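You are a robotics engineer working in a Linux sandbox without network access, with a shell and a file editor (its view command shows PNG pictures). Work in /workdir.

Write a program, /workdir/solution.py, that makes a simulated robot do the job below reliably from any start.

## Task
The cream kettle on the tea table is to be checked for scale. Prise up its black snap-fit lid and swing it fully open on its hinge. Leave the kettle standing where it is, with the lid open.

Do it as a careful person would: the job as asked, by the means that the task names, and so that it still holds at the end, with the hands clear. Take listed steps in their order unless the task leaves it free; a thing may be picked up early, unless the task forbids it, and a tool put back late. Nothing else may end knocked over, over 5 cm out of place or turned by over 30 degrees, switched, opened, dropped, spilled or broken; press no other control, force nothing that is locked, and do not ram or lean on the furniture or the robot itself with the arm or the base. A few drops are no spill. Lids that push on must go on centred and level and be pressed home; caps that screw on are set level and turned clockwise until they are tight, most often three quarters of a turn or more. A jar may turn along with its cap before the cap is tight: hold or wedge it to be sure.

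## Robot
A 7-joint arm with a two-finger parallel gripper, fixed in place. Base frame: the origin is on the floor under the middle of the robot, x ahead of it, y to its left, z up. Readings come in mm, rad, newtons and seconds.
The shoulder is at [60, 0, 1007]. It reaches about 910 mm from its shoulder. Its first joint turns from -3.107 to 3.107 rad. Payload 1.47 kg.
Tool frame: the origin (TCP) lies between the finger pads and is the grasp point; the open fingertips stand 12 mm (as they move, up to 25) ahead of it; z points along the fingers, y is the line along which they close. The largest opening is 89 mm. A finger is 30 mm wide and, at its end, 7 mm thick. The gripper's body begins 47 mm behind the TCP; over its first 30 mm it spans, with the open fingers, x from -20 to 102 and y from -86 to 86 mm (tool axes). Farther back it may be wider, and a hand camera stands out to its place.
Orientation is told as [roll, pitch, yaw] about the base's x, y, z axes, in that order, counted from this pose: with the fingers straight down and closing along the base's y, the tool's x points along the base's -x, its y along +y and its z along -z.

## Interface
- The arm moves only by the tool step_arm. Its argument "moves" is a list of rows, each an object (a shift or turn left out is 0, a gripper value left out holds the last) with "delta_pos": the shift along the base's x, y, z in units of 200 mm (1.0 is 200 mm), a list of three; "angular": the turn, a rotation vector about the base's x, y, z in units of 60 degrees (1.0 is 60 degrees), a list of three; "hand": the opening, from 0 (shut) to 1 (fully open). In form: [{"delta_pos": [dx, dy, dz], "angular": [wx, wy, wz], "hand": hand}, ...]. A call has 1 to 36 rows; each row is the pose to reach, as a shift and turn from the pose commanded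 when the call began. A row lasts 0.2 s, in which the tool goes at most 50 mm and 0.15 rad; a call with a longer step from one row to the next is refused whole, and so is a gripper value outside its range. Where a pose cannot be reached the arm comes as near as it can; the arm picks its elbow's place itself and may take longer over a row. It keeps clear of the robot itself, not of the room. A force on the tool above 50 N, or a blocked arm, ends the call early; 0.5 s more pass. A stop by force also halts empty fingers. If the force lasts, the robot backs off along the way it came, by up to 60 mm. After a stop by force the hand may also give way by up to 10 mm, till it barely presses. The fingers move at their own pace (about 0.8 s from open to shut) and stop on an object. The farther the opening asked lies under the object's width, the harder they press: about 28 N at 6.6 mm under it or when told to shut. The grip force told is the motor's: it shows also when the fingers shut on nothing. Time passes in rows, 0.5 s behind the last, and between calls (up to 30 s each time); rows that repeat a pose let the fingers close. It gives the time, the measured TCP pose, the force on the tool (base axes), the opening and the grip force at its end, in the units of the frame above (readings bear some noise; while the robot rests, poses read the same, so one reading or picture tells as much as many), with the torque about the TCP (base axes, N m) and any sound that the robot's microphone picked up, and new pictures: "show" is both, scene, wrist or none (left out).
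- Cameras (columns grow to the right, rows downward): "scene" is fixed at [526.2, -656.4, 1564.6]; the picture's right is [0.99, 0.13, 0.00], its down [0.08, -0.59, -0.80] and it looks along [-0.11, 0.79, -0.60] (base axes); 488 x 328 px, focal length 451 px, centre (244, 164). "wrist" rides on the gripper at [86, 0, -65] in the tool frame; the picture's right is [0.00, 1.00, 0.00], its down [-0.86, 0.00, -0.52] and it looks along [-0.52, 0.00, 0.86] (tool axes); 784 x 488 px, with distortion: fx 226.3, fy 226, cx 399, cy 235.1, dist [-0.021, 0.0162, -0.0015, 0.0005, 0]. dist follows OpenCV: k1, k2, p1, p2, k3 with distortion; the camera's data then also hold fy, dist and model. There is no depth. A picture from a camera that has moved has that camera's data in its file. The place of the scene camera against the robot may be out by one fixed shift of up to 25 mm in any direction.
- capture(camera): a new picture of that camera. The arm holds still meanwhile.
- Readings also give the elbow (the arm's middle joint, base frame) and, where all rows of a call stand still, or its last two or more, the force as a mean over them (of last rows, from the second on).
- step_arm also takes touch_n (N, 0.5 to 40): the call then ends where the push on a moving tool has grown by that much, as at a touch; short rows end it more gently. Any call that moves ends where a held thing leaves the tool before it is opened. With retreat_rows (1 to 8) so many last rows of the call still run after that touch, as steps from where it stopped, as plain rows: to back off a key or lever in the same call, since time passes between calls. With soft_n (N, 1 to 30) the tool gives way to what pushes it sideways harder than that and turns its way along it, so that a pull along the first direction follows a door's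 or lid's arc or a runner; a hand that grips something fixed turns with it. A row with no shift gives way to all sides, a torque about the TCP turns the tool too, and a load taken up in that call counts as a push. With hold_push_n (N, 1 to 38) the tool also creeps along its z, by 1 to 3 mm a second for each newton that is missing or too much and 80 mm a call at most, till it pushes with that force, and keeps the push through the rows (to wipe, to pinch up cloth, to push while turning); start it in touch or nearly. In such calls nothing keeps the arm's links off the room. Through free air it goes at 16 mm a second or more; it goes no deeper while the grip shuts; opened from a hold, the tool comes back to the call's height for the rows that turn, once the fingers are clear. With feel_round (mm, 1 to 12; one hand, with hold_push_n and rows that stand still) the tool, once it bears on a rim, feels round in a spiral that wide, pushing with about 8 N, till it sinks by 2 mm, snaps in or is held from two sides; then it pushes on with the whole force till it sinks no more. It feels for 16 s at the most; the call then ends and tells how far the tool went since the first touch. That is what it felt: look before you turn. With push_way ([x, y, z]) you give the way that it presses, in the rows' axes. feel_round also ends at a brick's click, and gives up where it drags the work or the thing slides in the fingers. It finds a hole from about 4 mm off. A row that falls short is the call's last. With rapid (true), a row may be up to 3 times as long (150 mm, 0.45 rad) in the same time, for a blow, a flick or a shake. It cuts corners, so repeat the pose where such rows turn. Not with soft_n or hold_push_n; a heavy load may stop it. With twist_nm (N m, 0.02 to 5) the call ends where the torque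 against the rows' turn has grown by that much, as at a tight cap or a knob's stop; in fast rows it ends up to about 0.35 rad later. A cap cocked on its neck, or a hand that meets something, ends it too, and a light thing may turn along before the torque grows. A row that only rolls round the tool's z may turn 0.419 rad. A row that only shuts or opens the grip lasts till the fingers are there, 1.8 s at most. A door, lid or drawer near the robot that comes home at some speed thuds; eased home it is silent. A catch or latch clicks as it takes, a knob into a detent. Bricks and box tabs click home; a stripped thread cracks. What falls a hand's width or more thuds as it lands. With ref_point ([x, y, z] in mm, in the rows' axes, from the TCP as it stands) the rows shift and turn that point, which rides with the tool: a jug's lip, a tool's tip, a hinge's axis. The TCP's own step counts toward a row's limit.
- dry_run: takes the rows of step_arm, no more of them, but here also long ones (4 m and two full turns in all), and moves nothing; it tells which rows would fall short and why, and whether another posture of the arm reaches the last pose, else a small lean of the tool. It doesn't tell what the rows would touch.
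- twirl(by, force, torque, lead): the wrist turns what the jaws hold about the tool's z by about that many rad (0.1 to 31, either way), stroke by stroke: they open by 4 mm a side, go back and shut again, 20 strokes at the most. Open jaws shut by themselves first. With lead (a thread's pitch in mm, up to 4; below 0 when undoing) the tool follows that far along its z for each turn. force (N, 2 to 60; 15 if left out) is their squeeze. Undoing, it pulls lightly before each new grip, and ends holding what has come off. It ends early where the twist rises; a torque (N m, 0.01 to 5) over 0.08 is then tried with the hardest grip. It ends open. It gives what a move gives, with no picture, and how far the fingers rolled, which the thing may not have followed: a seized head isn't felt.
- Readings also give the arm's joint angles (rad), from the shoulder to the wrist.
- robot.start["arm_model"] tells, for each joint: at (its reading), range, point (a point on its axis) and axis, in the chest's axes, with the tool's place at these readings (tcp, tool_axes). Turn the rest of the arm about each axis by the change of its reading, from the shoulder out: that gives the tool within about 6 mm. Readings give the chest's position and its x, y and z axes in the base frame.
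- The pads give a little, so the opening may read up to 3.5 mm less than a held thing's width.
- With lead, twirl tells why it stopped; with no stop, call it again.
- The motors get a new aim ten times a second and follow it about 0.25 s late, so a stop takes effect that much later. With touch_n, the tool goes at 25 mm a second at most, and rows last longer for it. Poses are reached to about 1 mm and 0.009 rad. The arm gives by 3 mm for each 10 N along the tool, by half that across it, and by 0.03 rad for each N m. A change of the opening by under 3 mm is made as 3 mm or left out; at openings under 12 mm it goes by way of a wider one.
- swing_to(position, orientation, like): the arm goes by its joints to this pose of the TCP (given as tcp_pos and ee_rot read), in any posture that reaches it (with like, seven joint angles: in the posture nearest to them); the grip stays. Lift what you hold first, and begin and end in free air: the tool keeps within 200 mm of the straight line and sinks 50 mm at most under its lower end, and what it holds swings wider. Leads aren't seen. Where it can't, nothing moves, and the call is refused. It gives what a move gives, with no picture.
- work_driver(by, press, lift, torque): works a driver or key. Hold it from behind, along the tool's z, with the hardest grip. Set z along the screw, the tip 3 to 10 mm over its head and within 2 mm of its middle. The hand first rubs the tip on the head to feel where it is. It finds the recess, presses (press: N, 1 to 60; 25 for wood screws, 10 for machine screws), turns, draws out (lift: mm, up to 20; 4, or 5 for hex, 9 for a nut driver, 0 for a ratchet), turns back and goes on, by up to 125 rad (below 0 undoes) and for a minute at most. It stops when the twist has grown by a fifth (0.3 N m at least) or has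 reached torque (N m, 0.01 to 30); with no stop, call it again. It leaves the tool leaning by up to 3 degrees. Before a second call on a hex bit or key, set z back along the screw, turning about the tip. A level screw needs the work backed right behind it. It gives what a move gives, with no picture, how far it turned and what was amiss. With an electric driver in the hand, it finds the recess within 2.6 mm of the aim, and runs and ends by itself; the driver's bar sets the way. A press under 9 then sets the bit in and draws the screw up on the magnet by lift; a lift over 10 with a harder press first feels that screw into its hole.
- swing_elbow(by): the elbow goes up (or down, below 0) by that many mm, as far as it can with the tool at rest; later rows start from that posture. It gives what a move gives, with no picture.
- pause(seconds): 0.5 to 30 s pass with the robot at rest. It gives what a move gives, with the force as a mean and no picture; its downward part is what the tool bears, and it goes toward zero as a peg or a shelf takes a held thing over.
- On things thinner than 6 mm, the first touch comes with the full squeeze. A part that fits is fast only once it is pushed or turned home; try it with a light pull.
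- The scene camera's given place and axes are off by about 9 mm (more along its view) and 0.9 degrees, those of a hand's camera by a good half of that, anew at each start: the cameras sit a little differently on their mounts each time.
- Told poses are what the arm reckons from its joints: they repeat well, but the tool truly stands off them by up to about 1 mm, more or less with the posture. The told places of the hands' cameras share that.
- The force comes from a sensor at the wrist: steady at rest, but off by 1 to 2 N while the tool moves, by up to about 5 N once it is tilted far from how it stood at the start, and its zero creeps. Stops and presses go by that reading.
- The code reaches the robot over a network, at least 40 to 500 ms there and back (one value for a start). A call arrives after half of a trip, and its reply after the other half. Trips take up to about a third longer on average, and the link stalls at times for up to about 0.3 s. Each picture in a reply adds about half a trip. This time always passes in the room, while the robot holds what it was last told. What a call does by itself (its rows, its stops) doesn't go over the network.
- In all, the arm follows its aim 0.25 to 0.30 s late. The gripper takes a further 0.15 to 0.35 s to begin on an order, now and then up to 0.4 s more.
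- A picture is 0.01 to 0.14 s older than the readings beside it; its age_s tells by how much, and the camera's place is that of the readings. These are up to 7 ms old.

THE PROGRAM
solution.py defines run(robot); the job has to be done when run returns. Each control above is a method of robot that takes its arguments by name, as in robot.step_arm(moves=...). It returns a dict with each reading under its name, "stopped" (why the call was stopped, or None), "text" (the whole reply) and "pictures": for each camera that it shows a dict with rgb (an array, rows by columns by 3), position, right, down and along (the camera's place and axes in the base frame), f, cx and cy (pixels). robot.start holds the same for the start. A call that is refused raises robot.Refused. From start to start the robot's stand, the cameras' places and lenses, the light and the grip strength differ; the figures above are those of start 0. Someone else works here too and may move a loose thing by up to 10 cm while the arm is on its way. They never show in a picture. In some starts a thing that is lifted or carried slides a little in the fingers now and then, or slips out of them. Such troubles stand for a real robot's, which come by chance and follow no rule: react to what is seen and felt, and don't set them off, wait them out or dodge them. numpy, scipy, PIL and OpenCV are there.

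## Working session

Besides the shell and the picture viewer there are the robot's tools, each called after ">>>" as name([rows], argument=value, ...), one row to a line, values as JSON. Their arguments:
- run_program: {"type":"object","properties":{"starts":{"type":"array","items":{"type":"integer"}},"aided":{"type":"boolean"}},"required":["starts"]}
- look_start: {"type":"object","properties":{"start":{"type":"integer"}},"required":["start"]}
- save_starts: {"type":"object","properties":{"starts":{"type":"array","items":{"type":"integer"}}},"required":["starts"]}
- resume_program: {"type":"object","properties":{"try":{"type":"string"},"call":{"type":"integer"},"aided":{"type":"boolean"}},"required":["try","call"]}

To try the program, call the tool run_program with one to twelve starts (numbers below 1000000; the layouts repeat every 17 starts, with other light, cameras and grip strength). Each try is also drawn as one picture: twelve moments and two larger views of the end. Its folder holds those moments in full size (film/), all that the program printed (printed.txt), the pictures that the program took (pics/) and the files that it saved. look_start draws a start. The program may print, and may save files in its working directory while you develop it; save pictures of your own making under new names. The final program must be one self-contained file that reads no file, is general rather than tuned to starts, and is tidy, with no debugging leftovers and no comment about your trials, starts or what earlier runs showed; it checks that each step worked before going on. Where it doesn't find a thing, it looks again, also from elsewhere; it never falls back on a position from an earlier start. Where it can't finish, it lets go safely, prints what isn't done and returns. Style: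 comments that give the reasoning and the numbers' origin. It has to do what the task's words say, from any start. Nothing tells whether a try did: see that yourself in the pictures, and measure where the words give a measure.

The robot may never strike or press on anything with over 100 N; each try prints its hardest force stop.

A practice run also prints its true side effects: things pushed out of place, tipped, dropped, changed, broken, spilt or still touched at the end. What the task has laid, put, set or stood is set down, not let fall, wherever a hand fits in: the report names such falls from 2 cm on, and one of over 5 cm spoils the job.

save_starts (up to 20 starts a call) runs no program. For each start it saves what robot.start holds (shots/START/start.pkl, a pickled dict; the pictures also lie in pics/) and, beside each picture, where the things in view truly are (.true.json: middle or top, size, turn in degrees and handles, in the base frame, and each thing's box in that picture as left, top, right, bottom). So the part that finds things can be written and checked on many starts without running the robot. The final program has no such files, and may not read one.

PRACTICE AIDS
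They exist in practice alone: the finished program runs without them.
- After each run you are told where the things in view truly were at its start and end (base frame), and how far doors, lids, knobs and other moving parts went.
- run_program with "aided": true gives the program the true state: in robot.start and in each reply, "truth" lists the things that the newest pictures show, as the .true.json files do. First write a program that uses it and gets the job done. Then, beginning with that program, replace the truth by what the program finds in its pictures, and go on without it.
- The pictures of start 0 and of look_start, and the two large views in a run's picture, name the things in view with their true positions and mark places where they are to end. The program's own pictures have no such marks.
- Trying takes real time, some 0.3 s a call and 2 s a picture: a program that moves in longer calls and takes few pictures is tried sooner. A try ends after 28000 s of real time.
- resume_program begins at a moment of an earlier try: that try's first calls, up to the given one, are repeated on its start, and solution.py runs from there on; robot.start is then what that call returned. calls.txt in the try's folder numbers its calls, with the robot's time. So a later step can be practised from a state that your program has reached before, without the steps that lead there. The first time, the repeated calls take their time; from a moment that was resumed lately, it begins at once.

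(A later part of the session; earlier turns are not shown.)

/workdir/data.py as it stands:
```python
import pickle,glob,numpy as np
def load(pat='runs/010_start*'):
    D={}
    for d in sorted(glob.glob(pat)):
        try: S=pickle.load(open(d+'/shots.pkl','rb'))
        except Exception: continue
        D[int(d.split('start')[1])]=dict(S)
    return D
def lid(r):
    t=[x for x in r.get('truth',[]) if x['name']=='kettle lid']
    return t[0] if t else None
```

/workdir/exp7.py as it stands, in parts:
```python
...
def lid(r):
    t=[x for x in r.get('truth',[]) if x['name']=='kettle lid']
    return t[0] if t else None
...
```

Create /workdir/main.py:
```python
"""Prise up the kettle's snap-fit lid and swing it open to its stop.

1. Find the kettle with the wrist camera, by fitting a model of its outline to the edges.
2. Measure it from several sides, which also reveals how the camera sits on its mount.
3. Pinch the knob and turn the whole hand about the hinge. That frees the catch by a twist
   rather than a pull, so the light kettle stays on the table.
4. Feel the stop, let go, stand clear and measure the lid's angle from the side.

Units are mm, rad, N and N m. A kettle pose is [x, y, z, heading of the spout, lid angle].
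"""
from collections import namedtuple

import cv2
import numpy as np
from scipy import ndimage
from scipy.spatial.transform import Rotation

X, Y, Z = np.eye(3)
DEG = np.pi / 180


class Setback(Exception):
    """A step did not work; the hand has to stand clear and look again."""


def rot(vector):
    return Rotation.from_rotvec(vector).as_matrix()


def level(heading):
    return np.array([np.cos(heading), np.sin(heading), 0.0])


# ------------------------------------------------------------------------------- the kettle
# Its shape, measured in calibrated close-ups. The origin is the middle of the shut lid at
# the hinge's height; x points to the spout, y runs along the hinge, z is up.
HEADING, ANGLE = 3, 4                 # places in a pose
LID_RADIUS = 58.8
HINGE = np.array([-61.5, 0.0, 0.0])
KNOB = np.array([13.2, 0.0, 23.2])    # middle of the knob's cap
KNOB_WIDTH = 24.0
FULLY_OPEN = 82 * DEG                 # the hinge's stop
RAISED = 15 * DEG                     # a lid that is let go lies below this or stands above 70

Part = namedtuple("Part", "name points on_lid")


def rings(profile, count=72, cut=np.inf):
    """Points of an upright body of revolution, from (radius, height) pairs, cut off in x."""
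    a = np.linspace(0, 2 * np.pi, count, endpoint=False)
    return np.vstack([np.c_[np.minimum(r * np.cos(a), cut), r * np.sin(a), np.full(count, z)]
                      for r, z in profile])


def kettle_parts():
    """The dark parts as convex point clouds. Nameless ones are shiny or often hidden: they
    give no edges to rely on, but they do hide the edges of the others."""
    ball = rings([(11.5 * np.cos(b), 11.5 * np.sin(b)) for b in np.linspace(-1.45, 1.45, 11)], 20)
    bends = [(-62, -19.5), (-95.2, -19.5), (-107.6, -22.6), (-117.2, -31.0), (-121.7, -43.0),
             (-126.3, -135), (-111, -152), (-72, -155)]
    balls = [ball + [x, 0, z] for x, z in bends]
    dome = [(LID_RADIUS, -1.5), (LID_RADIUS, 1.1), (52, 4.5), (35, 7.2), (15, 8.6)]
    spout = [[x, side * y, z] for x, y in ((38, 48), (78, 9)) for side in (-1, 1) for z in (-8, -2)]
    hinge = [[x, y, z] for x in (-65, -55) for y in (-16, 16) for z in (-5, 3)]
    return [
        Part("lid", rings(dome, cut=43), True),
        Part("lid", rings([(52.6, -6.8), (52.6, -1.5)], cut=40), True),
        Part("lid", rings([(10.5, -3.3), (KNOB_WIDTH / 2, 0), (10.5, 3.3)], 24) + KNOB, True),
        Part("lid", rings([(5, -15), (5, -3)], 12) + KNOB, True),
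        Part(None, rings([(56, -6), (56, -3)], 36), False),
        Part(None, np.array(spout, float), False),
        Part(None, np.array(hinge, float), False),
    ] + [Part("handle" if i < 5 else None, np.vstack(balls[i:i + 2]), False)
         for i in range(len(balls) - 1)]


PARTS = kettle_parts()


def place(points, on_lid, pose):
    """Kettle points in the base frame; those on the lid swing with it."""
    swung = (points - HINGE) @ rot(-Y * pose[ANGLE]).T + HINGE
    points = np.where(np.reshape(on_lid, (-1, 1)), swung, points)
    return points @ rot(Z * pose[HEADING]).T + pose[:3]


def hinge_line(pose):
    """A point on the hinge, and the axis about which the lid opens."""
    return place(HINGE, False, pose)[0], level(pose[HEADING] - np.pi / 2)


# ----------------------------------------------------------------------------------- seeing
# The camera's error ("mount") is its shift and turn in its own axes, and the pixels by which
# blur makes a dark thing look larger. It is said to be off by about 5 mm and 0.5 degrees.
MOUNT_SPREAD = np.array([4, 4, 4, 0.005, 0.005, 0.005, 0.3])
MOUNT_KNOWN = MOUNT_SPREAD * 1e-4
GOOD_FIT = 0.6      # share of the outline that must lie on edges; fingers or floor hide some

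Edges = namedtuple("Edges", "points on_lid names normals pixels miss weight")


class View:
    """A wrist picture with its camera."""

    def __init__(self, picture):
        self.position = np.array(picture["position"], float)
        self.axes = np.array([picture[k] for k in ("right", "down", "along")], float).T
        self.focal = np.array([picture["f"], picture.get("fy", picture["f"])])
        self.centre = np.array([picture["cx"], picture["cy"]])
        self.distortion = picture.get("dist", np.zeros(5))
        # In the brightest channel, coloured things stand out from black as well as pale ones.
        self.grey = cv2.GaussianBlur(picture["rgb"].astype(np.float32), (0, 0), 0.8).max(axis=2)

    def project(self, points, mount):
        seen = ((points - self.position) @ self.axes - mount[:3]) @ rot(mount[3:6])
        x, y = (np.clip(seen[..., i] / np.maximum(seen[..., 2], 1e-3), -3, 3) for i in (0, 1))
        k1, k2, p1, p2, k3 = self.distortion
        r2 = x * x + y * y
        radial = 1 + r2 * (k1 + r2 * (k2 + r2 * k3))
        bent = [x * radial + 2 * p1 * x * y + p2 * (r2 + 2 * x * x),
                y * radial + 2 * p2 * x * y + p1 * (r2 + 2 * y * y)]
        return np.stack(bent, -1) * self.focal + self.centre

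    def brightness(self, pixels):
        """NaN outside the picture."""
        return ndimage.map_coordinates(self.grey, [pixels[..., 1], pixels[..., 0]],
                                       order=1, cval=np.nan)


def outline(view, pose, mount):
    """Model points on the dark silhouette, 3 pixels apart, with their outward normals."""
    hulls = []
    for part in PARTS:
        pixels = view.project(place(part.points, part.on_lid, pose), mount)
        corners = cv2.convexHull(pixels.astype(np.float32), returnPoints=False)[:, 0]
        sides = np.roll(pixels[corners], -1, 0) - pixels[corners]
        lengths = np.linalg.norm(sides, axis=1) + 1e-9
        normals = sides[:, ::-1] * [1, -1] / lengths[:, None]
        hulls.append((part.points[corners], pixels[corners], sides, lengths, normals))

    def outside(hull, pixels):
        _, corners, _, _, normals = hull
        return (pixels @ normals.T - (corners * normals).sum(1)).max(1)

    found = []
    for part, hull in zip(PARTS, hulls):
        if part.name is None:
            continue
        points, corners, sides, lengths, normals = hull
        ends = np.cumsum(lengths)
        along = np.arange(0, ends[-1], 3.0)
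        i = np.searchsorted(ends, along)
        share = (1 - (ends[i] - along) / lengths[i])[:, None]
        pixels = corners[i] + share * sides[i]
        # An edge shows only where no other dark part lies on it or right beside it.
        free = np.ones(len(i), bool)
        for other in hulls:
            if other is not hull:
                free &= outside(other, pixels) > -0.05
                free &= outside(other, pixels + 3 * normals[i]) > 1
        points = points[i] + share * (np.roll(points, -1, 0) - points)[i]
        found.append((points[free], np.full(free.sum(), part.on_lid),
                      np.full(free.sum(), part.name), normals[i][free]))
    return [np.concatenate(column) for column in zip(*found)]


def find_edges(view, pose, mount, reach):
    """Seek a step from dark to bright within `reach` pixels across the model's outline."""
    points, on_lid, names, normals = outline(view, pose, mount)
    pixels = view.project(place(points, on_lid, pose), mount) + mount[6] * normals
    offsets = np.arange(-reach - 2.5, reach + 2.6, 0.5)
    profile = view.brightness(pixels[:, None] + offsets[:, None] * normals[:, None])
    rise = np.nan_to_num(profile[:, 4:] - profile[:, :-4])      # over 2 pixels
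    offsets, profile = offsets[2:-2], np.nan_to_num(profile[:, 2:-2])
    before, top, after = rise[:, :-2], rise[:, 1:-1], rise[:, 2:]
    nearness = np.exp(-0.5 * (offsets[1:-1] / (1.5 * reach)) ** 2)
    peaks = np.where((top >= before) & (top >= after), top, 0)
    at = np.arange(len(points)), np.argmax(peaks * nearness, axis=1)
    bend = np.minimum(before[at] - 2 * top[at] + after[at], -1e-6)
    miss = offsets[1:-1][at[1]] + np.clip(0.25 * (before[at] - after[at]) / bend, -0.25, 0.25)
    # Contrast is relative, so the light does not matter: grain stays under 0.12, and black
    # against the table gives more than 0.4.
    contrast = peaks[at] / (profile[:, 1:-1][at] + 20)
    weight = np.where(contrast > 0.12, np.minimum(contrast / 0.4, 1), 0)
    return Edges(points, on_lid, names, normals, pixels + miss[:, None] * normals, miss, weight)


def adjust(seen, state, prior, spread, scales):
    """Robust least squares of pose and mount (`state`) on a list of (view, edges).
    `spread` tells how far each value may stray from `prior`."""
    def misses(s):
        return np.concatenate([
            ((e.pixels - v.project(place(e.points, e.on_lid, s[:5]), s[5:])) * e.normals).sum(1)
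            for v, e in seen]) - s[-1]

    weight = np.concatenate([e.weight for _, e in seen])
    for scale in scales:
        miss = misses(state)
        slope = np.array([miss - misses(state + step) for step in np.diag(spread) * 1e-3]).T * 1e3
        weighted = slope.T * weight / (1 + (miss / scale) ** 2) ** 2
        step = np.linalg.solve(weighted @ slope + np.eye(len(state)),
                               weighted @ miss - (state - prior) / spread)
        state = state + step * spread
    return state


def fit(views, pose, mount, pose_spread, mount_spread=MOUNT_KNOWN, reaches=(6, 4, 3, 2)):
    """Draw the model onto the edges of all views, seeking them ever more narrowly."""
    state = prior = np.r_[pose, mount]
    for reach in reaches:
        seen = [(view, find_edges(view, state[:5], state[5:], reach)) for view in views]
        state = adjust(seen, state, prior, np.r_[pose_spread, mount_spread],
                       (reach, reach / 2, reach / 4))
    return state[:5], state[5:]


def agreement(view, pose, mount, names=("lid", "handle"), within=1.0):
    """The share of the outline that lies on an edge, for the part where it is least."""
    edges = find_edges(view, pose, mount, within + 1)
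    hit = (edges.weight > 0) & (np.abs(edges.miss) < within)
    return min(hit[edges.names == name].sum() / max((edges.names == name).sum(), 10)
               for name in names)


def dark_discs(view, mount):
    """The likeliest middles of level dark discs; the lid's size gives their distance."""
    scale, half = 130, 210      # a plan view at about the picture's own grain, out to 58 degrees
    eye = view.position + view.axes @ mount[:3]
    tangents = np.arange(-half, half + 1) / scale
    rays = np.stack(np.broadcast_arrays(tangents[None, :], tangents[:, None], -1.0), -1)
    plan = np.log(view.brightness(view.project(eye + rays, mount)) + 20)
    gy, gx = np.nan_to_num(np.gradient(plan))
    size = np.hypot(gx, gy) + 0.05      # every clear edge counts the same
    drops = np.geomspace(130, 650, 42)  # from right under the fingers to below a table's top
    scores = []
    for drop in drops:
        radius = LID_RADIUS / drop * scale
        dx, dy = np.meshgrid(*[np.arange(-int(radius) - 3, int(radius) + 4)] * 2)
        distance = np.hypot(dx, dy) + 1e-9
        ring = np.exp(-0.5 * (distance - radius) ** 2)
        ring /= ring.sum() * distance
        scores.append(cv2.filter2D(gx / size, -1, ring * dx) + cv2.filter2D(gy / size, -1, ring * dy))
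    best, drop = np.max(scores, 0), drops[np.argmax(scores, 0)]
    peaks = np.argwhere((best == ndimage.maximum_filter(best, 25)) & (best > 0.15))
    peaks = sorted(map(tuple, peaks), key=lambda at: -best[at])[:4]
    return [eye + rays[at] * drop[at] for at in peaks]


def likely_headings(view, middle, mount):
    """Headings that put something dark where handle and spout belong, and light beside it."""
    dark = [[x, 0, -15] for x in (-75, -85, -95, -105, -115)] + [[55, 0, -4]]
    light = [[x, y, -15] for x in (-80, -95, -110) for y in (-24, 24)]
    headings = np.arange(0, 360, 2) * DEG
    points = np.array([place(np.array(dark + light), False, np.r_[middle, h, 0]) for h in headings])
    shade = np.log(np.nan_to_num(view.brightness(view.project(points, mount)), nan=100) + 20)
    score = shade[:, len(dark):].mean(1) - shade[:, :len(dark)].mean(1)
    peaks = np.flatnonzero(score == ndimage.maximum_filter1d(score, 15, mode="wrap"))
    return headings[peaks[np.argsort(-score[peaks])][:2]]


def find_shut_kettle(view, mount):
    """Search one picture. The handle tells the lid from other discs, such as the power base."""
    best, best_share = None, GOOD_FIT
    for middle in dark_discs(view, mount):
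        for heading in likely_headings(view, middle, mount):
            pose, _ = fit([view], np.r_[middle, heading, 0], mount, [20, 20, 20, 0.2, 1 * DEG])
            share = agreement(view, pose, mount)
            if share > best_share:
                best, best_share = pose, share
    return best


def find_raised_lid(view, near, mount):
    """The pose of a kettle that stands about at `near`, if its lid stands up; else None."""
    guesses = [np.r_[near[:ANGLE], angle] for angle in np.arange(40, 95, 3) * DEG]
    guesses.sort(key=lambda pose: -agreement(view, pose, mount, ["lid"], within=4))
    # The kettle may have slid and turned a little, but it still stands on the same table.
    poses = [fit([view], guess, mount, [8, 8, 0.5, 0.1, 0.1], reaches=(10, 6, 4, 3, 2, 2))[0]
             for guess in guesses[:3]]
    pose = max(poses, key=lambda pose: agreement(view, pose, mount))
    return pose if agreement(view, pose, mount) > GOOD_FIT and pose[ANGLE] > RAISED else None


def combine(sightings, mount):
    """One pose, and the mount, from (view, pose) pairs that were taken with the hand turned
    differently. None if they disagree, as when the kettle was moved in between."""
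    views = [view for view, _ in sightings]
    spread = np.array([20, 20, 20, 0.2, 2 * DEG])
    state = np.r_[sightings[-1][1], mount]
    seen = [(view, find_edges(view, pose, mount, 2)) for view, pose in sightings]
    state = adjust(seen, state, state, np.r_[spread, MOUNT_SPREAD], (50, 10, 4, 2, 1))
    pose, mount = fit(views, state[:5], state[5:], spread, MOUNT_SPREAD, reaches=(2, 2))
    # No camera is off by four times its spread; such a fit explains a move away.
    plausible = np.all(np.abs(mount) < 4 * MOUNT_SPREAD)
    if plausible and all(agreement(view, pose, mount) > GOOD_FIT for view in views):
        return pose, mount
    return None


# ----------------------------------------------------------------------------------- moving
SHOULDER = np.array([60.0, 0.0, 1007.0])
TOOL_AT_ZERO = np.diag([-1.0, 1.0, -1.0])    # the tool's axes at roll = pitch = yaw = 0
WIDE, AJAR, SHUT = 1.0, 0.48, 0.0            # ajar leaves 9 mm on either side of the knob

Pose = namedtuple("Pose", "position axes")


def leaning(lean, heading):
    """Tool axes with the fingers leaning from straight down towards `heading`. The camera is
    on top, where it sees the lid in plan and where the last joint is in mid range."""
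    return rot(Z * heading) @ rot(-Y * lean) @ TOOL_AT_ZERO @ rot(Z * np.pi)


def shifted(pose, by):
    return Pose(pose.position + by, pose.axes)


def backed_off(pose, by):
    return shifted(pose, -by * pose.axes[:, 2])


def bearing(point):
    return np.arctan2(point[1] - SHOULDER[1], point[0] - SHOULDER[0])


class Arm:
    """Moves by absolute poses. Rows count from the commanded pose, so that is kept here."""

    def __init__(self, robot):
        self.robot = robot
        self.accept(robot.start)

    def accept(self, reply):
        """Go on from where the tool really is."""
        axes = Rotation.from_euler("xyz", reply["ee_rot"]).as_matrix() @ TOOL_AT_ZERO
        self.pose = Pose(np.array(reply["tcp_pos"], float), axes)

    def turn_to(self, pose):
        return Rotation.from_matrix(pose.axes @ self.pose.axes.T).as_rotvec()

    def rows(self, poses):
        return [{"delta_pos": ((pose.position - self.pose.position) / 200).tolist(),
                 "angular": (self.turn_to(pose) / (60 * DEG)).tolist()} for pose in poses]

    def can_follow(self, poses):
        return "fall short" not in self.robot.dry_run(moves=self.rows(poses))["text"]

    def follow(self, poses, hand=None, **options):
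        """Run one call. The reply's "arrived" tells whether it got to the last pose."""
        rows = self.rows(poses)
        if hand is not None:
            rows = [dict(row, hand=hand) for row in rows]
        reply = self.robot.step_arm(moves=rows, **options)
        arrived = not reply["stopped"] and "out of reach" not in reply["text"]
        if arrived:
            self.pose = poses[-1]
        else:
            self.accept(reply)
        return dict(reply, arrived=arrived)

    def go(self, goal, hand=None, step=35, **options):
        """In a straight line, in rows within the limits of 50 mm and 0.15 rad, then settle."""
        start, turn = self.pose, self.turn_to(goal)
        shift = goal.position - start.position
        count = int(max(np.linalg.norm(shift) / step, np.linalg.norm(turn) / 0.11)) + 1
        poses = [Pose(start.position + share * shift, rot(share * turn) @ start.axes)
                 for share in np.arange(1, count + 1) / count] + [goal]
        for first in range(0, len(poses), 36):
            reply = self.follow(poses[first:first + 36], hand, **options)
            if not reply["arrived"]:
                break
        return reply

    def travel(self, goal, hand=None):
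        """Through free air. Falling short is left to the caller; meeting something is not."""
        reply = self.go(goal, hand)
        if reply["stopped"]:
            raise Setback("the arm was stopped on its way: " + reply["stopped"])
        return reply

    def set_hand(self, hand):
        return self.follow([self.pose], hand)

    def unwind_to(self, goal):
        """Reach `goal` elbow up and in the arm's own plane, far from the joints' ends.
        With the elbow out to one side, straight moves wind the first joint up to its end."""
        angles = Rotation.from_matrix(goal.axes @ TOOL_AT_ZERO.T).as_euler("xyz")
        upright = [float(bearing(goal.position)), -0.6, 0.0, 2.1, 0.0, 1.0, 0.0]
        for _ in range(2):
            try:
                self.accept(self.robot.swing_elbow(by=200))
                self.accept(self.robot.swing_to(position=goal.position.tolist(),
                                                orientation=angles.tolist(), like=upright))
                return
            except self.robot.Refused:
                # No way by the joints: go there by rows, rolling the last joint towards its
                # middle first, and change the posture on the spot.
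                roll = self.follow([self.pose])["joint angles"][6]
                self.travel(Pose(self.pose.position, self.pose.axes @ rot(-Z * roll / 2)))
                self.travel(goal)

    def look(self):
        return View(self.robot.capture(camera="wrist")["pictures"]["wrist"])


# ---------------------------------------------------------------------------------- the job
ATTEMPTS = 4
# Lookouts ahead of the robot and to both sides, at about the hand's height at rest, which is
# well over anything on a table: (bearing, distance from the shoulder, height).
LOOKOUTS = [(0.0, 410, 1250), (-0.45, 410, 1250), (0.45, 410, 1250), (-0.2, 480, 1200),
            (-0.95, 410, 1250), (0.95, 410, 1250)]
# Close views: (lean, heading off the kettle's bearing, TCP short of the knob, TCP over it).
# Lean and heading vary widely, since only turning the hand shows the camera's offset.
CLOSE_VIEWS = [(1.0, 0.25, 110, 100), (0.55, 0.7, 75, 70), (0.8, -0.65, 60, 70)]
# Grips: (lean, heading off the hinge's axis, towards the handle). A hand that leans along the
# hinge does much of the swing by rolling; the later ones keep the wrist nearer for a far kettle.
GRIPS = [(0.7, 0.35), (0.9, 0.6), (1.05, 0.9), (1.2, 1.15)]
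# The knob in the tool's axes: 4 mm inside the tips (23 mm ahead at this opening) and 6 mm
# towards the pads' lower edge, which leaves their corners 5 mm over the lid.
KNOB_IN_TOOL = np.array([-6.5, 0.0, 18.0])
STAND_OFF = 50          # along the fingers, before the grip and after it
PRESS = 1.0             # the arc lies this much low, to keep the kettle's weight on the table
CATCH_FREE = 10 * DEG   # the catch lets go within 4 degrees
# Torques about the hinge. The free lid takes under 0.15 N m; with the kettle hanging on to it,
# at a catch that holds or at the stop, it takes 0.3 to 0.5 N m more.
CATCH_TORQUE, STOP_TORQUE = 0.4, 0.2
OVERRUN = 9 * DEG       # the hand may have to go this far past the stop if the knob slid


class Swing:
    """The hand's poses for one grip on the knob, at any angle of the lid."""

    def __init__(self, kettle, lean, turn):
        self.kettle = kettle
        self.hinge, self.axis = hinge_line(kettle)
        # The hand comes along the hinge from the robot's side.
        side = np.sign(self.axis @ (self.hinge - SHOULDER)) or 1.0
        self.outward = side * self.axis
        axes = leaning(lean, np.arctan2(self.outward[1], self.outward[0]) - side * turn)
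        knob = place(KNOB, False, kettle)[0]
        self.shut = Pose(knob - axes @ KNOB_IN_TOOL, axes)

    def grip(self, angle):
        turn = rot(self.axis * angle)
        return Pose(self.hinge + turn @ (self.shut.position - self.hinge), turn @ self.shut.axes)

    def arc(self, start, end, step):
        angles = np.linspace(start, end, int(abs(end - start) / step) + 2)[1:]
        return [shifted(self.grip(angle), -PRESS * Z) for angle in angles]

    def clear_of(self, grip):
        """Beyond the lid's edge and over its top (105 mm up when open): free to turn there."""
        back = backed_off(grip, STAND_OFF)
        rise = max(self.hinge[2] + 150 - back.position[2], 0)
        return shifted(back, rise * Z - 70 * self.outward)

    def side_view(self, back, up, aside):
        """Looking along the hinge, where the standing lid is seen edge on."""
        position = self.hinge - back * self.outward + up * Z + aside * level(self.kettle[HEADING])
        return Pose(position, leaning(1.0, np.arctan2(self.outward[1], self.outward[0])))

    def resistance(self, reply):
        """The torque about the hinge against opening, with the sensor's offset in it."""
        lever = (np.array(reply["tcp_pos"]) - self.hinge) / 1000
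        return -self.axis @ (np.array(reply["moment"]) + np.cross(lever, reply["force"]))


class Job:
    def __init__(self, robot):
        self.arm = Arm(robot)
        self.mount = np.zeros(7)
        self.kettle = None      # its pose as last seen
        self.swing = None       # set while the fingers are at the lid

    def survey(self):
        """Find the kettle from above, from one lookout after the other."""
        for number, (heading, distance, height) in enumerate(LOOKOUTS):
            lookout = Pose(SHOULDER * [1, 1, 0] + distance * level(heading) + height * Z,
                           leaning(0.7, heading))
            if number == 0:
                if self.kettle is not None:     # a swing needs room, so leave the table first
                    self.arm.travel(shifted(lookout, -40 * X), WIDE)
                self.arm.unwind_to(lookout)
            self.arm.travel(lookout, WIDE)
            view = self.arm.look()
            found = None if self.kettle is None else find_raised_lid(view, self.kettle, self.mount)
            if found is None:
                found = find_shut_kettle(view, self.mount)
            if found is not None:
                self.kettle = found
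                return
        raise Setback("the kettle was not found")

    def sight(self, pose):
        """Look from `pose`; the shut kettle is sought anew, as someone may have moved it."""
        self.arm.travel(pose, WIDE)
        view = self.arm.look()
        found = find_shut_kettle(view, self.mount)
        if found is None:
            raise Setback("the kettle was lost from view")
        self.kettle = found
        return view, found

    def agree_on(self, sightings):
        result = combine(sightings, self.mount)
        if result is not None:
            self.kettle, self.mount = result
        return result is not None

    def choose_grip(self):
        """The first grip with which the arm can do the whole swing and leave again."""
        for grip in GRIPS:
            swing, angle = Swing(self.kettle, *grip), self.kettle[ANGLE]
            path = [backed_off(swing.grip(angle), STAND_OFF), swing.grip(angle)]
            path += swing.arc(angle, FULLY_OPEN + OVERRUN, 7 * DEG)
            path += [backed_off(path[-1], STAND_OFF), swing.clear_of(path[-1])]
            if angle > RAISED:
                path.insert(0, swing.clear_of(swing.grip(angle)))
            if self.arm.can_follow(path):
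                return grip
        raise Setback("the arm cannot follow the lid's swing from here")

    def close_in(self):
        """Measure the shut kettle and end just before its knob. The last picture is taken
        there, so a kettle that was moved on the way is noticed and measured again."""
        for _ in range(3):
            sightings = []
            for lean, turn, back, up in CLOSE_VIEWS:
                knob = place(KNOB, False, self.kettle)[0]
                heading = bearing(knob) + turn
                pose = Pose(knob - back * level(heading) + up * Z, leaning(lean, heading))
                sightings.append(self.sight(pose))
            if not self.agree_on(sightings):
                continue
            grip = self.choose_grip()
            before = backed_off(Swing(self.kettle, *grip).grip(self.kettle[ANGLE]), STAND_OFF)
            if self.agree_on(sightings + [self.sight(before)]):
                return Swing(self.kettle, *grip)
        raise Setback("the views of the kettle do not agree")

    def come_round(self):
        """End just before the knob of a lid that stands up, but not yet at its stop."""
        swing = Swing(self.kettle, *self.choose_grip())
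        self.arm.travel(swing.clear_of(swing.grip(self.kettle[ANGLE])), AJAR)
        return swing

    def pinch_knob(self, swing):
        """Returns the sensor's reading from just before the grip, as the zero of resistance."""
        grip = swing.grip(self.kettle[ANGLE])
        self.swing = swing
        self.arm.travel(backed_off(grip, STAND_OFF - 10), AJAR)
        reply = self.arm.go(grip, step=5, touch_n=4)
        # The fingers may brush the lid at the very end; earlier, something is in their way.
        if np.linalg.norm(reply["tcp_pos"] - grip.position) > 5:
            raise Setback("the fingers did not get round the knob")
        unloaded = swing.resistance(reply)
        self.check_hold(self.arm.set_hand(SHUT))
        return unloaded

    @staticmethod
    def check_hold(reply):
        # The pads' give takes up to 3.5 mm off the reading.
        if not KNOB_WIDTH - 5 < reply["gripper_width"] < KNOB_WIDTH + 3:
            raise Setback("the knob is not in the fingers")

    def turn_lid(self, start, end, step):
        """Along the arc, giving up at a push that no lid of this weight explains."""
        poses = self.swing.arc(start, end, step)
        reply = self.arm.follow(poses + poses[-1:], touch_n=25)
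        self.check_hold(reply)
        if not reply["arrived"]:
            raise Setback("the swing was cut short: " + (reply["stopped"] or "out of reach"))
        return self.swing.resistance(reply)

    def open_lid(self, unloaded):
        """Prise the lid off its catch and swing it on. Tells whether the stop was felt."""
        angle = self.kettle[ANGLE]
        if angle < CATCH_FREE:
            if self.turn_lid(angle, CATCH_FREE, 1 * DEG) - unloaded > CATCH_TORQUE:
                self.turn_lid(CATCH_FREE, angle, 1 * DEG)
                raise Setback("the catch did not let go")
            angle = CATCH_FREE
        # The sensor's offset changes as the hand tilts, so its zero is taken anew near the stop.
        near = FULLY_OPEN - 6 * DEG
        free = self.turn_lid(angle, near, 3 * DEG)
        angle = near
        for goal in np.arange(FULLY_OPEN + 1 * DEG, FULLY_OPEN + OVERRUN, 1.5 * DEG):
            if self.turn_lid(angle, goal, 1.5 * DEG) - free > STOP_TORQUE:
                return True
            angle = goal
        return False

    def let_go(self):
        """Open and leave along the fingers, which is away from the lid at any angle."""
        swing, self.swing = self.swing, None
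        if swing is not None:
            self.arm.set_hand(AJAR)
            grip = self.arm.pose
            self.arm.go(backed_off(grip, STAND_OFF), step=15)
            self.arm.go(swing.clear_of(grip))

    def inspect(self, swing):
        """Tells whether the lid stands up; if so, the kettle's pose then holds its angle."""
        for place_of_view in ((130, 145, 35), (150, 130, 0)):
            self.arm.travel(swing.side_view(*place_of_view), WIDE)
            found = find_raised_lid(self.arm.look(), self.kettle, self.mount)
            if found is not None:
                self.kettle = found
                return True
        return False

    def attempt(self, standing):
        """One go at the lid, from where it is. Returns when the hand is clear again."""
        if not standing:
            self.survey()
        swing = self.come_round() if self.kettle[ANGLE] > RAISED else self.close_in()
        felt_stop = False
        try:
            felt_stop = self.open_lid(self.pinch_knob(swing))
        except Setback as setback:
            print("Letting go:", setback)
        self.let_go()
        return swing, felt_stop

    def do(self):
        """Returns None when the lid is seen fully open, else what is amiss."""
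        standing, amiss = False, None
        for _ in range(ATTEMPTS):
            try:
                swing, felt_stop = self.attempt(standing)
                standing = self.inspect(swing)
                # A picture gives the angle to about 1.5 degrees; it gets twice that when the
                # hand has felt the stop as well.
                if standing and self.kettle[ANGLE] > FULLY_OPEN - (3 if felt_stop else 1.5) * DEG:
                    return None
                amiss = "the lid stands short of its stop" if standing else "the lid is not up"
            except (Setback, self.arm.robot.Refused) as setback:
                self.let_go()
                standing, amiss = False, str(setback)
            print("Not open yet:", amiss)
        return amiss


def run(robot):
    job = Job(robot)
    amiss = job.do()
    if amiss is None:
        print(f"The lid stands open, seen at {job.kettle[ANGLE] / DEG:.1f} degrees.")
    else:
        print(f"Not done: the kettle's lid is not known to be fully open ({amiss}).")
```

```text
New file created successfully at /workdir/main.py
```

```bash
cd /workdir; cat > t3.py <<'EOF'
import main as m,time,sys
from main import *
from data import *
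np.set_printoptions(precision=2,suppress=True,linewidth=190)
D=load();D.update(load('runs/007_start*'));D={n:S for n,S in D.items() if 'end' in S}
def true_pose(t):
    ax=np.array(t['axis'],float);u=np.cross(Z,ax);u/=np.linalg.norm(u)
    return np.r_[np.array(t['pivot'])+u*61.5+[0,.3,0],np.arctan2(u[1],u[0]),np.radians(t['now'])]
def err(p,t):
    e=p-t;e[3]=(e[3]+np.pi)%(2*np.pi)-np.pi;e[3:]/=DEG;return e
E3=[];E4=[];EO=[]
for n,S in D.items():
    tp=true_pose(lid(S['pre']));z=np.zeros(7);sg=[];txt=[];t0=time.time()
    for tag in ('survey','A','B','C','pre'):
        v=View(S[tag]['pictures']['wrist']);p=find_shut_kettle(v,z)
        txt.append('%s %s'%(tag,'NONE' if p is None else '%.2f/%.0f'%(agreement(v,p,z),np.linalg.norm((p-tp)[:3]))));sg.append((v,p))
    dt=(time.time()-t0)/5
    p3,m3=combine(sg[1:4],z);v=sg[4][0];p4,m4=combine(sg[1:4]+[(v,find_shut_kettle(v,m3))],m3)
    ve=View(S['end']['pictures']['wrist']);po=find_raised_lid(ve,p4,m4)
    E3.append(err(p3,tp));E4.append(err(p4,tp))
    print(n,' '.join(txt),'%.1fs'%dt,'|',E4[-1],'min ag %.2f'%min(agreement(v,p4,m4) for v,_ in sg[1:]))
    m.GOOD_FIT=0.05
    ps=find_shut_kettle(ve,m4);fr=[find_raised_lid(v,p4,m4) for v,_ in sg[:2]]
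    print('     open:',None if po is None else (err(po,true_pose(lid(S['end']))),round(agreement(ve,po,m4),2)),'shut model on open %.2f'%(0 if ps is None else agreement(ve,ps,m4)),'raised model on shut',[None if p is None else round(agreement(v,p,m4),2) for p,(v,_) in zip(fr,sg)])
    m.GOOD_FIT=0.6
for E in (E3,E4): print(np.mean(E,0),np.std(E,0))
EOF
time python3 t3.py
```

```text
10 survey 1.00/2 A 0.95/4 B 1.00/5 C 0.78/5 pre 0.77/5 1.0s | [ 1.82 -0.71 -1.24 -0.39  0.37] min ag 0.91
     open: (array([ 2.47, -0.61, -1.13, -0.45,  0.52]), np.float64(0.92)) shut model on open 0.41 raised model on shut [np.float64(0.2), np.float64(0.08)]
11 survey 1.00/9 A 0.91/8 B 1.00/6 C 1.00/7 pre 1.00/7 1.0s | [-0.34 -1.69 -1.65 -0.24 -0.55] min ag 0.93
     open: (array([ 0.21, -1.9 , -1.63, -0.18, -0.04]), np.float64(0.92)) shut model on open 0.39 raised model on shut [np.float64(0.11), None]
12 survey 0.91/4 A 0.92/4 B 1.00/3 C 1.00/3 pre 1.00/3 0.9s | [ 0.68 -0.37  0.26 -0.22  0.14] min ag 0.92
     open: (array([ 1.17, -0.83,  0.31, -0.12,  0.42]), np.float64(0.91)) shut model on open 0.46 raised model on shut [np.float64(0.07), None]
13 survey 1.00/6 A 1.00/8 B 1.00/8 C 1.00/8 pre 1.00/8 1.0s | [ 1.83 -0.75  1.04  0.22 -0.25] min ag 0.93
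     open: (array([ 1.71, -1.01,  1.04, -0.08, -0.26]), np.float64(0.93)) shut model on open 0.40 raised model on shut [np.float64(0.09), np.float64(0.06)]
14 survey 1.00/8 A 0.91/7 B 1.00/7 C 1.00/6 pre 0.98/6 0.9s | [-0.71  1.04 -1.23 -0.23 -0.22] min ag 0.93
     open: (array([ 0.27,  1.04, -1.21, -0.32,  0.36]), np.float64(0.9)) shut model on open 0.42 raised model on shut [None, np.float64(0.06)]
16 survey 1.00/8 A 0.98/8 B 0.98/7 C 0.99/6 pre 0.93/7 1.0s | [-1.   -0.12 -0.94 -0.1  -0.8 ] min ag 0.94
     open: (array([-1.59, -0.  , -0.97,  0.05,  0.06]), np.float64(0.92)) shut model on open 0.45 raised model on shut [None, None]
3 survey 1.00/8 A 0.93/8 B 0.98/9 C 0.99/8 pre 0.99/9 0.9s | [-1.43  0.11 -0.31  0.05 -0.33] min ag 0.90
     open: (array([-0.97,  0.19, -0.31, -0.02, -0.01]), np.float64(0.91)) shut model on open 0.43 raised model on shut [np.float64(0.25), np.float64(0.07)]
4 survey 1.00/6 A 0.92/5 B 1.00/5 C 1.00/4 pre 1.00/4 0.9s | [-1.16 -0.96 -0.69 -0.17  0.03] min ag 0.92
     open: (array([-1.18, -1.3 , -0.66, -0.53,  0.27]), np.float64(0.91)) shut model on open 0.45 raised model on shut [np.float64(0.15), None]
5 survey 1.00/9 A 0.92/10 B 1.00/9 C 1.00/9 pre 0.99/9 0.9s | [ 0.34 -0.15 -1.01  0.17 -0.07] min ag 0.94
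     open: (array([ 0.83, -0.1 , -1.04,  0.05, -0.01]), np.float64(0.92)) shut model on open 0.34 raised model on shut [np.float64(0.07), None]
6 survey 1.00/13 A 0.96/10 B 0.99/10 C 1.00/10 pre 1.00/10 0.9s | [ 1.31  0.15 -1.14 -0.44 -0.38] min ag 0.91
     open: (array([ 1.31, -0.26, -1.01, -0.39,  0.27]), np.float64(0.91)) shut model on open 0.46 raised model on shut [np.float64(0.05), None]
8 survey 1.00/13 A 0.93/10 B 0.99/10 C 0.97/10 pre 0.98/10 0.9s | [-0.81  0.17 -2.42  0.11  0.39] min ag 0.91
     open: (array([ 0.54,  0.49, -2.34, -0.25,  0.48]), np.float64(0.89)) shut model on open 0.42 raised model on shut [np.float64(0.07), None]
9 survey 0.97/9 A 0.93/8 B 1.00/8 C 1.00/10 pre 1.00/9 0.9s | [ 0.9  -1.09 -0.91 -0.02 -0.02] min ag 0.93
     open: (array([ 0.62, -1.87, -0.87, -0.01,  0.04]), np.float64(0.94)) shut model on open 0.40 raised model on shut [np.float64(0.07), None]
2 survey 1.00/6 A 0.81/8 B 1.00/8 C 0.99/9 pre 1.00/9 1.0s | [ 0.08 -1.4  -1.53 -0.27 -0.26] min ag 0.74
     open: (array([ 0.64, -1.42, -1.54, -0.36,  0.16]), np.float64(0.91)) shut model on open 0.42 raised model on shut [None, np.float64(0.11)]
7 survey 0.97/8 A 0.94/5 B 0.99/2 C 1.00/5 pre 1.00/4 1.0s | [-1.82 -0.17 -2.88 -0.76 -0.43] min ag 0.91
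     open: (array([-0.07, -2.37, -2.82, -1.1 , -0.12]), np.float64(0.9)) shut model on open 0.46 raised model on shut [np.float64(0.05), np.float64(0.11)]
[-0.08 -0.42 -1.12 -0.08 -0.27] [1.17 0.69 1.1  0.22 0.26]
[-0.02 -0.42 -1.05 -0.16 -0.17] [1.16 0.7  0.95 0.26 0.32]
real	1m47.499s
user	1m45.527s
sys	0m1.947s
```

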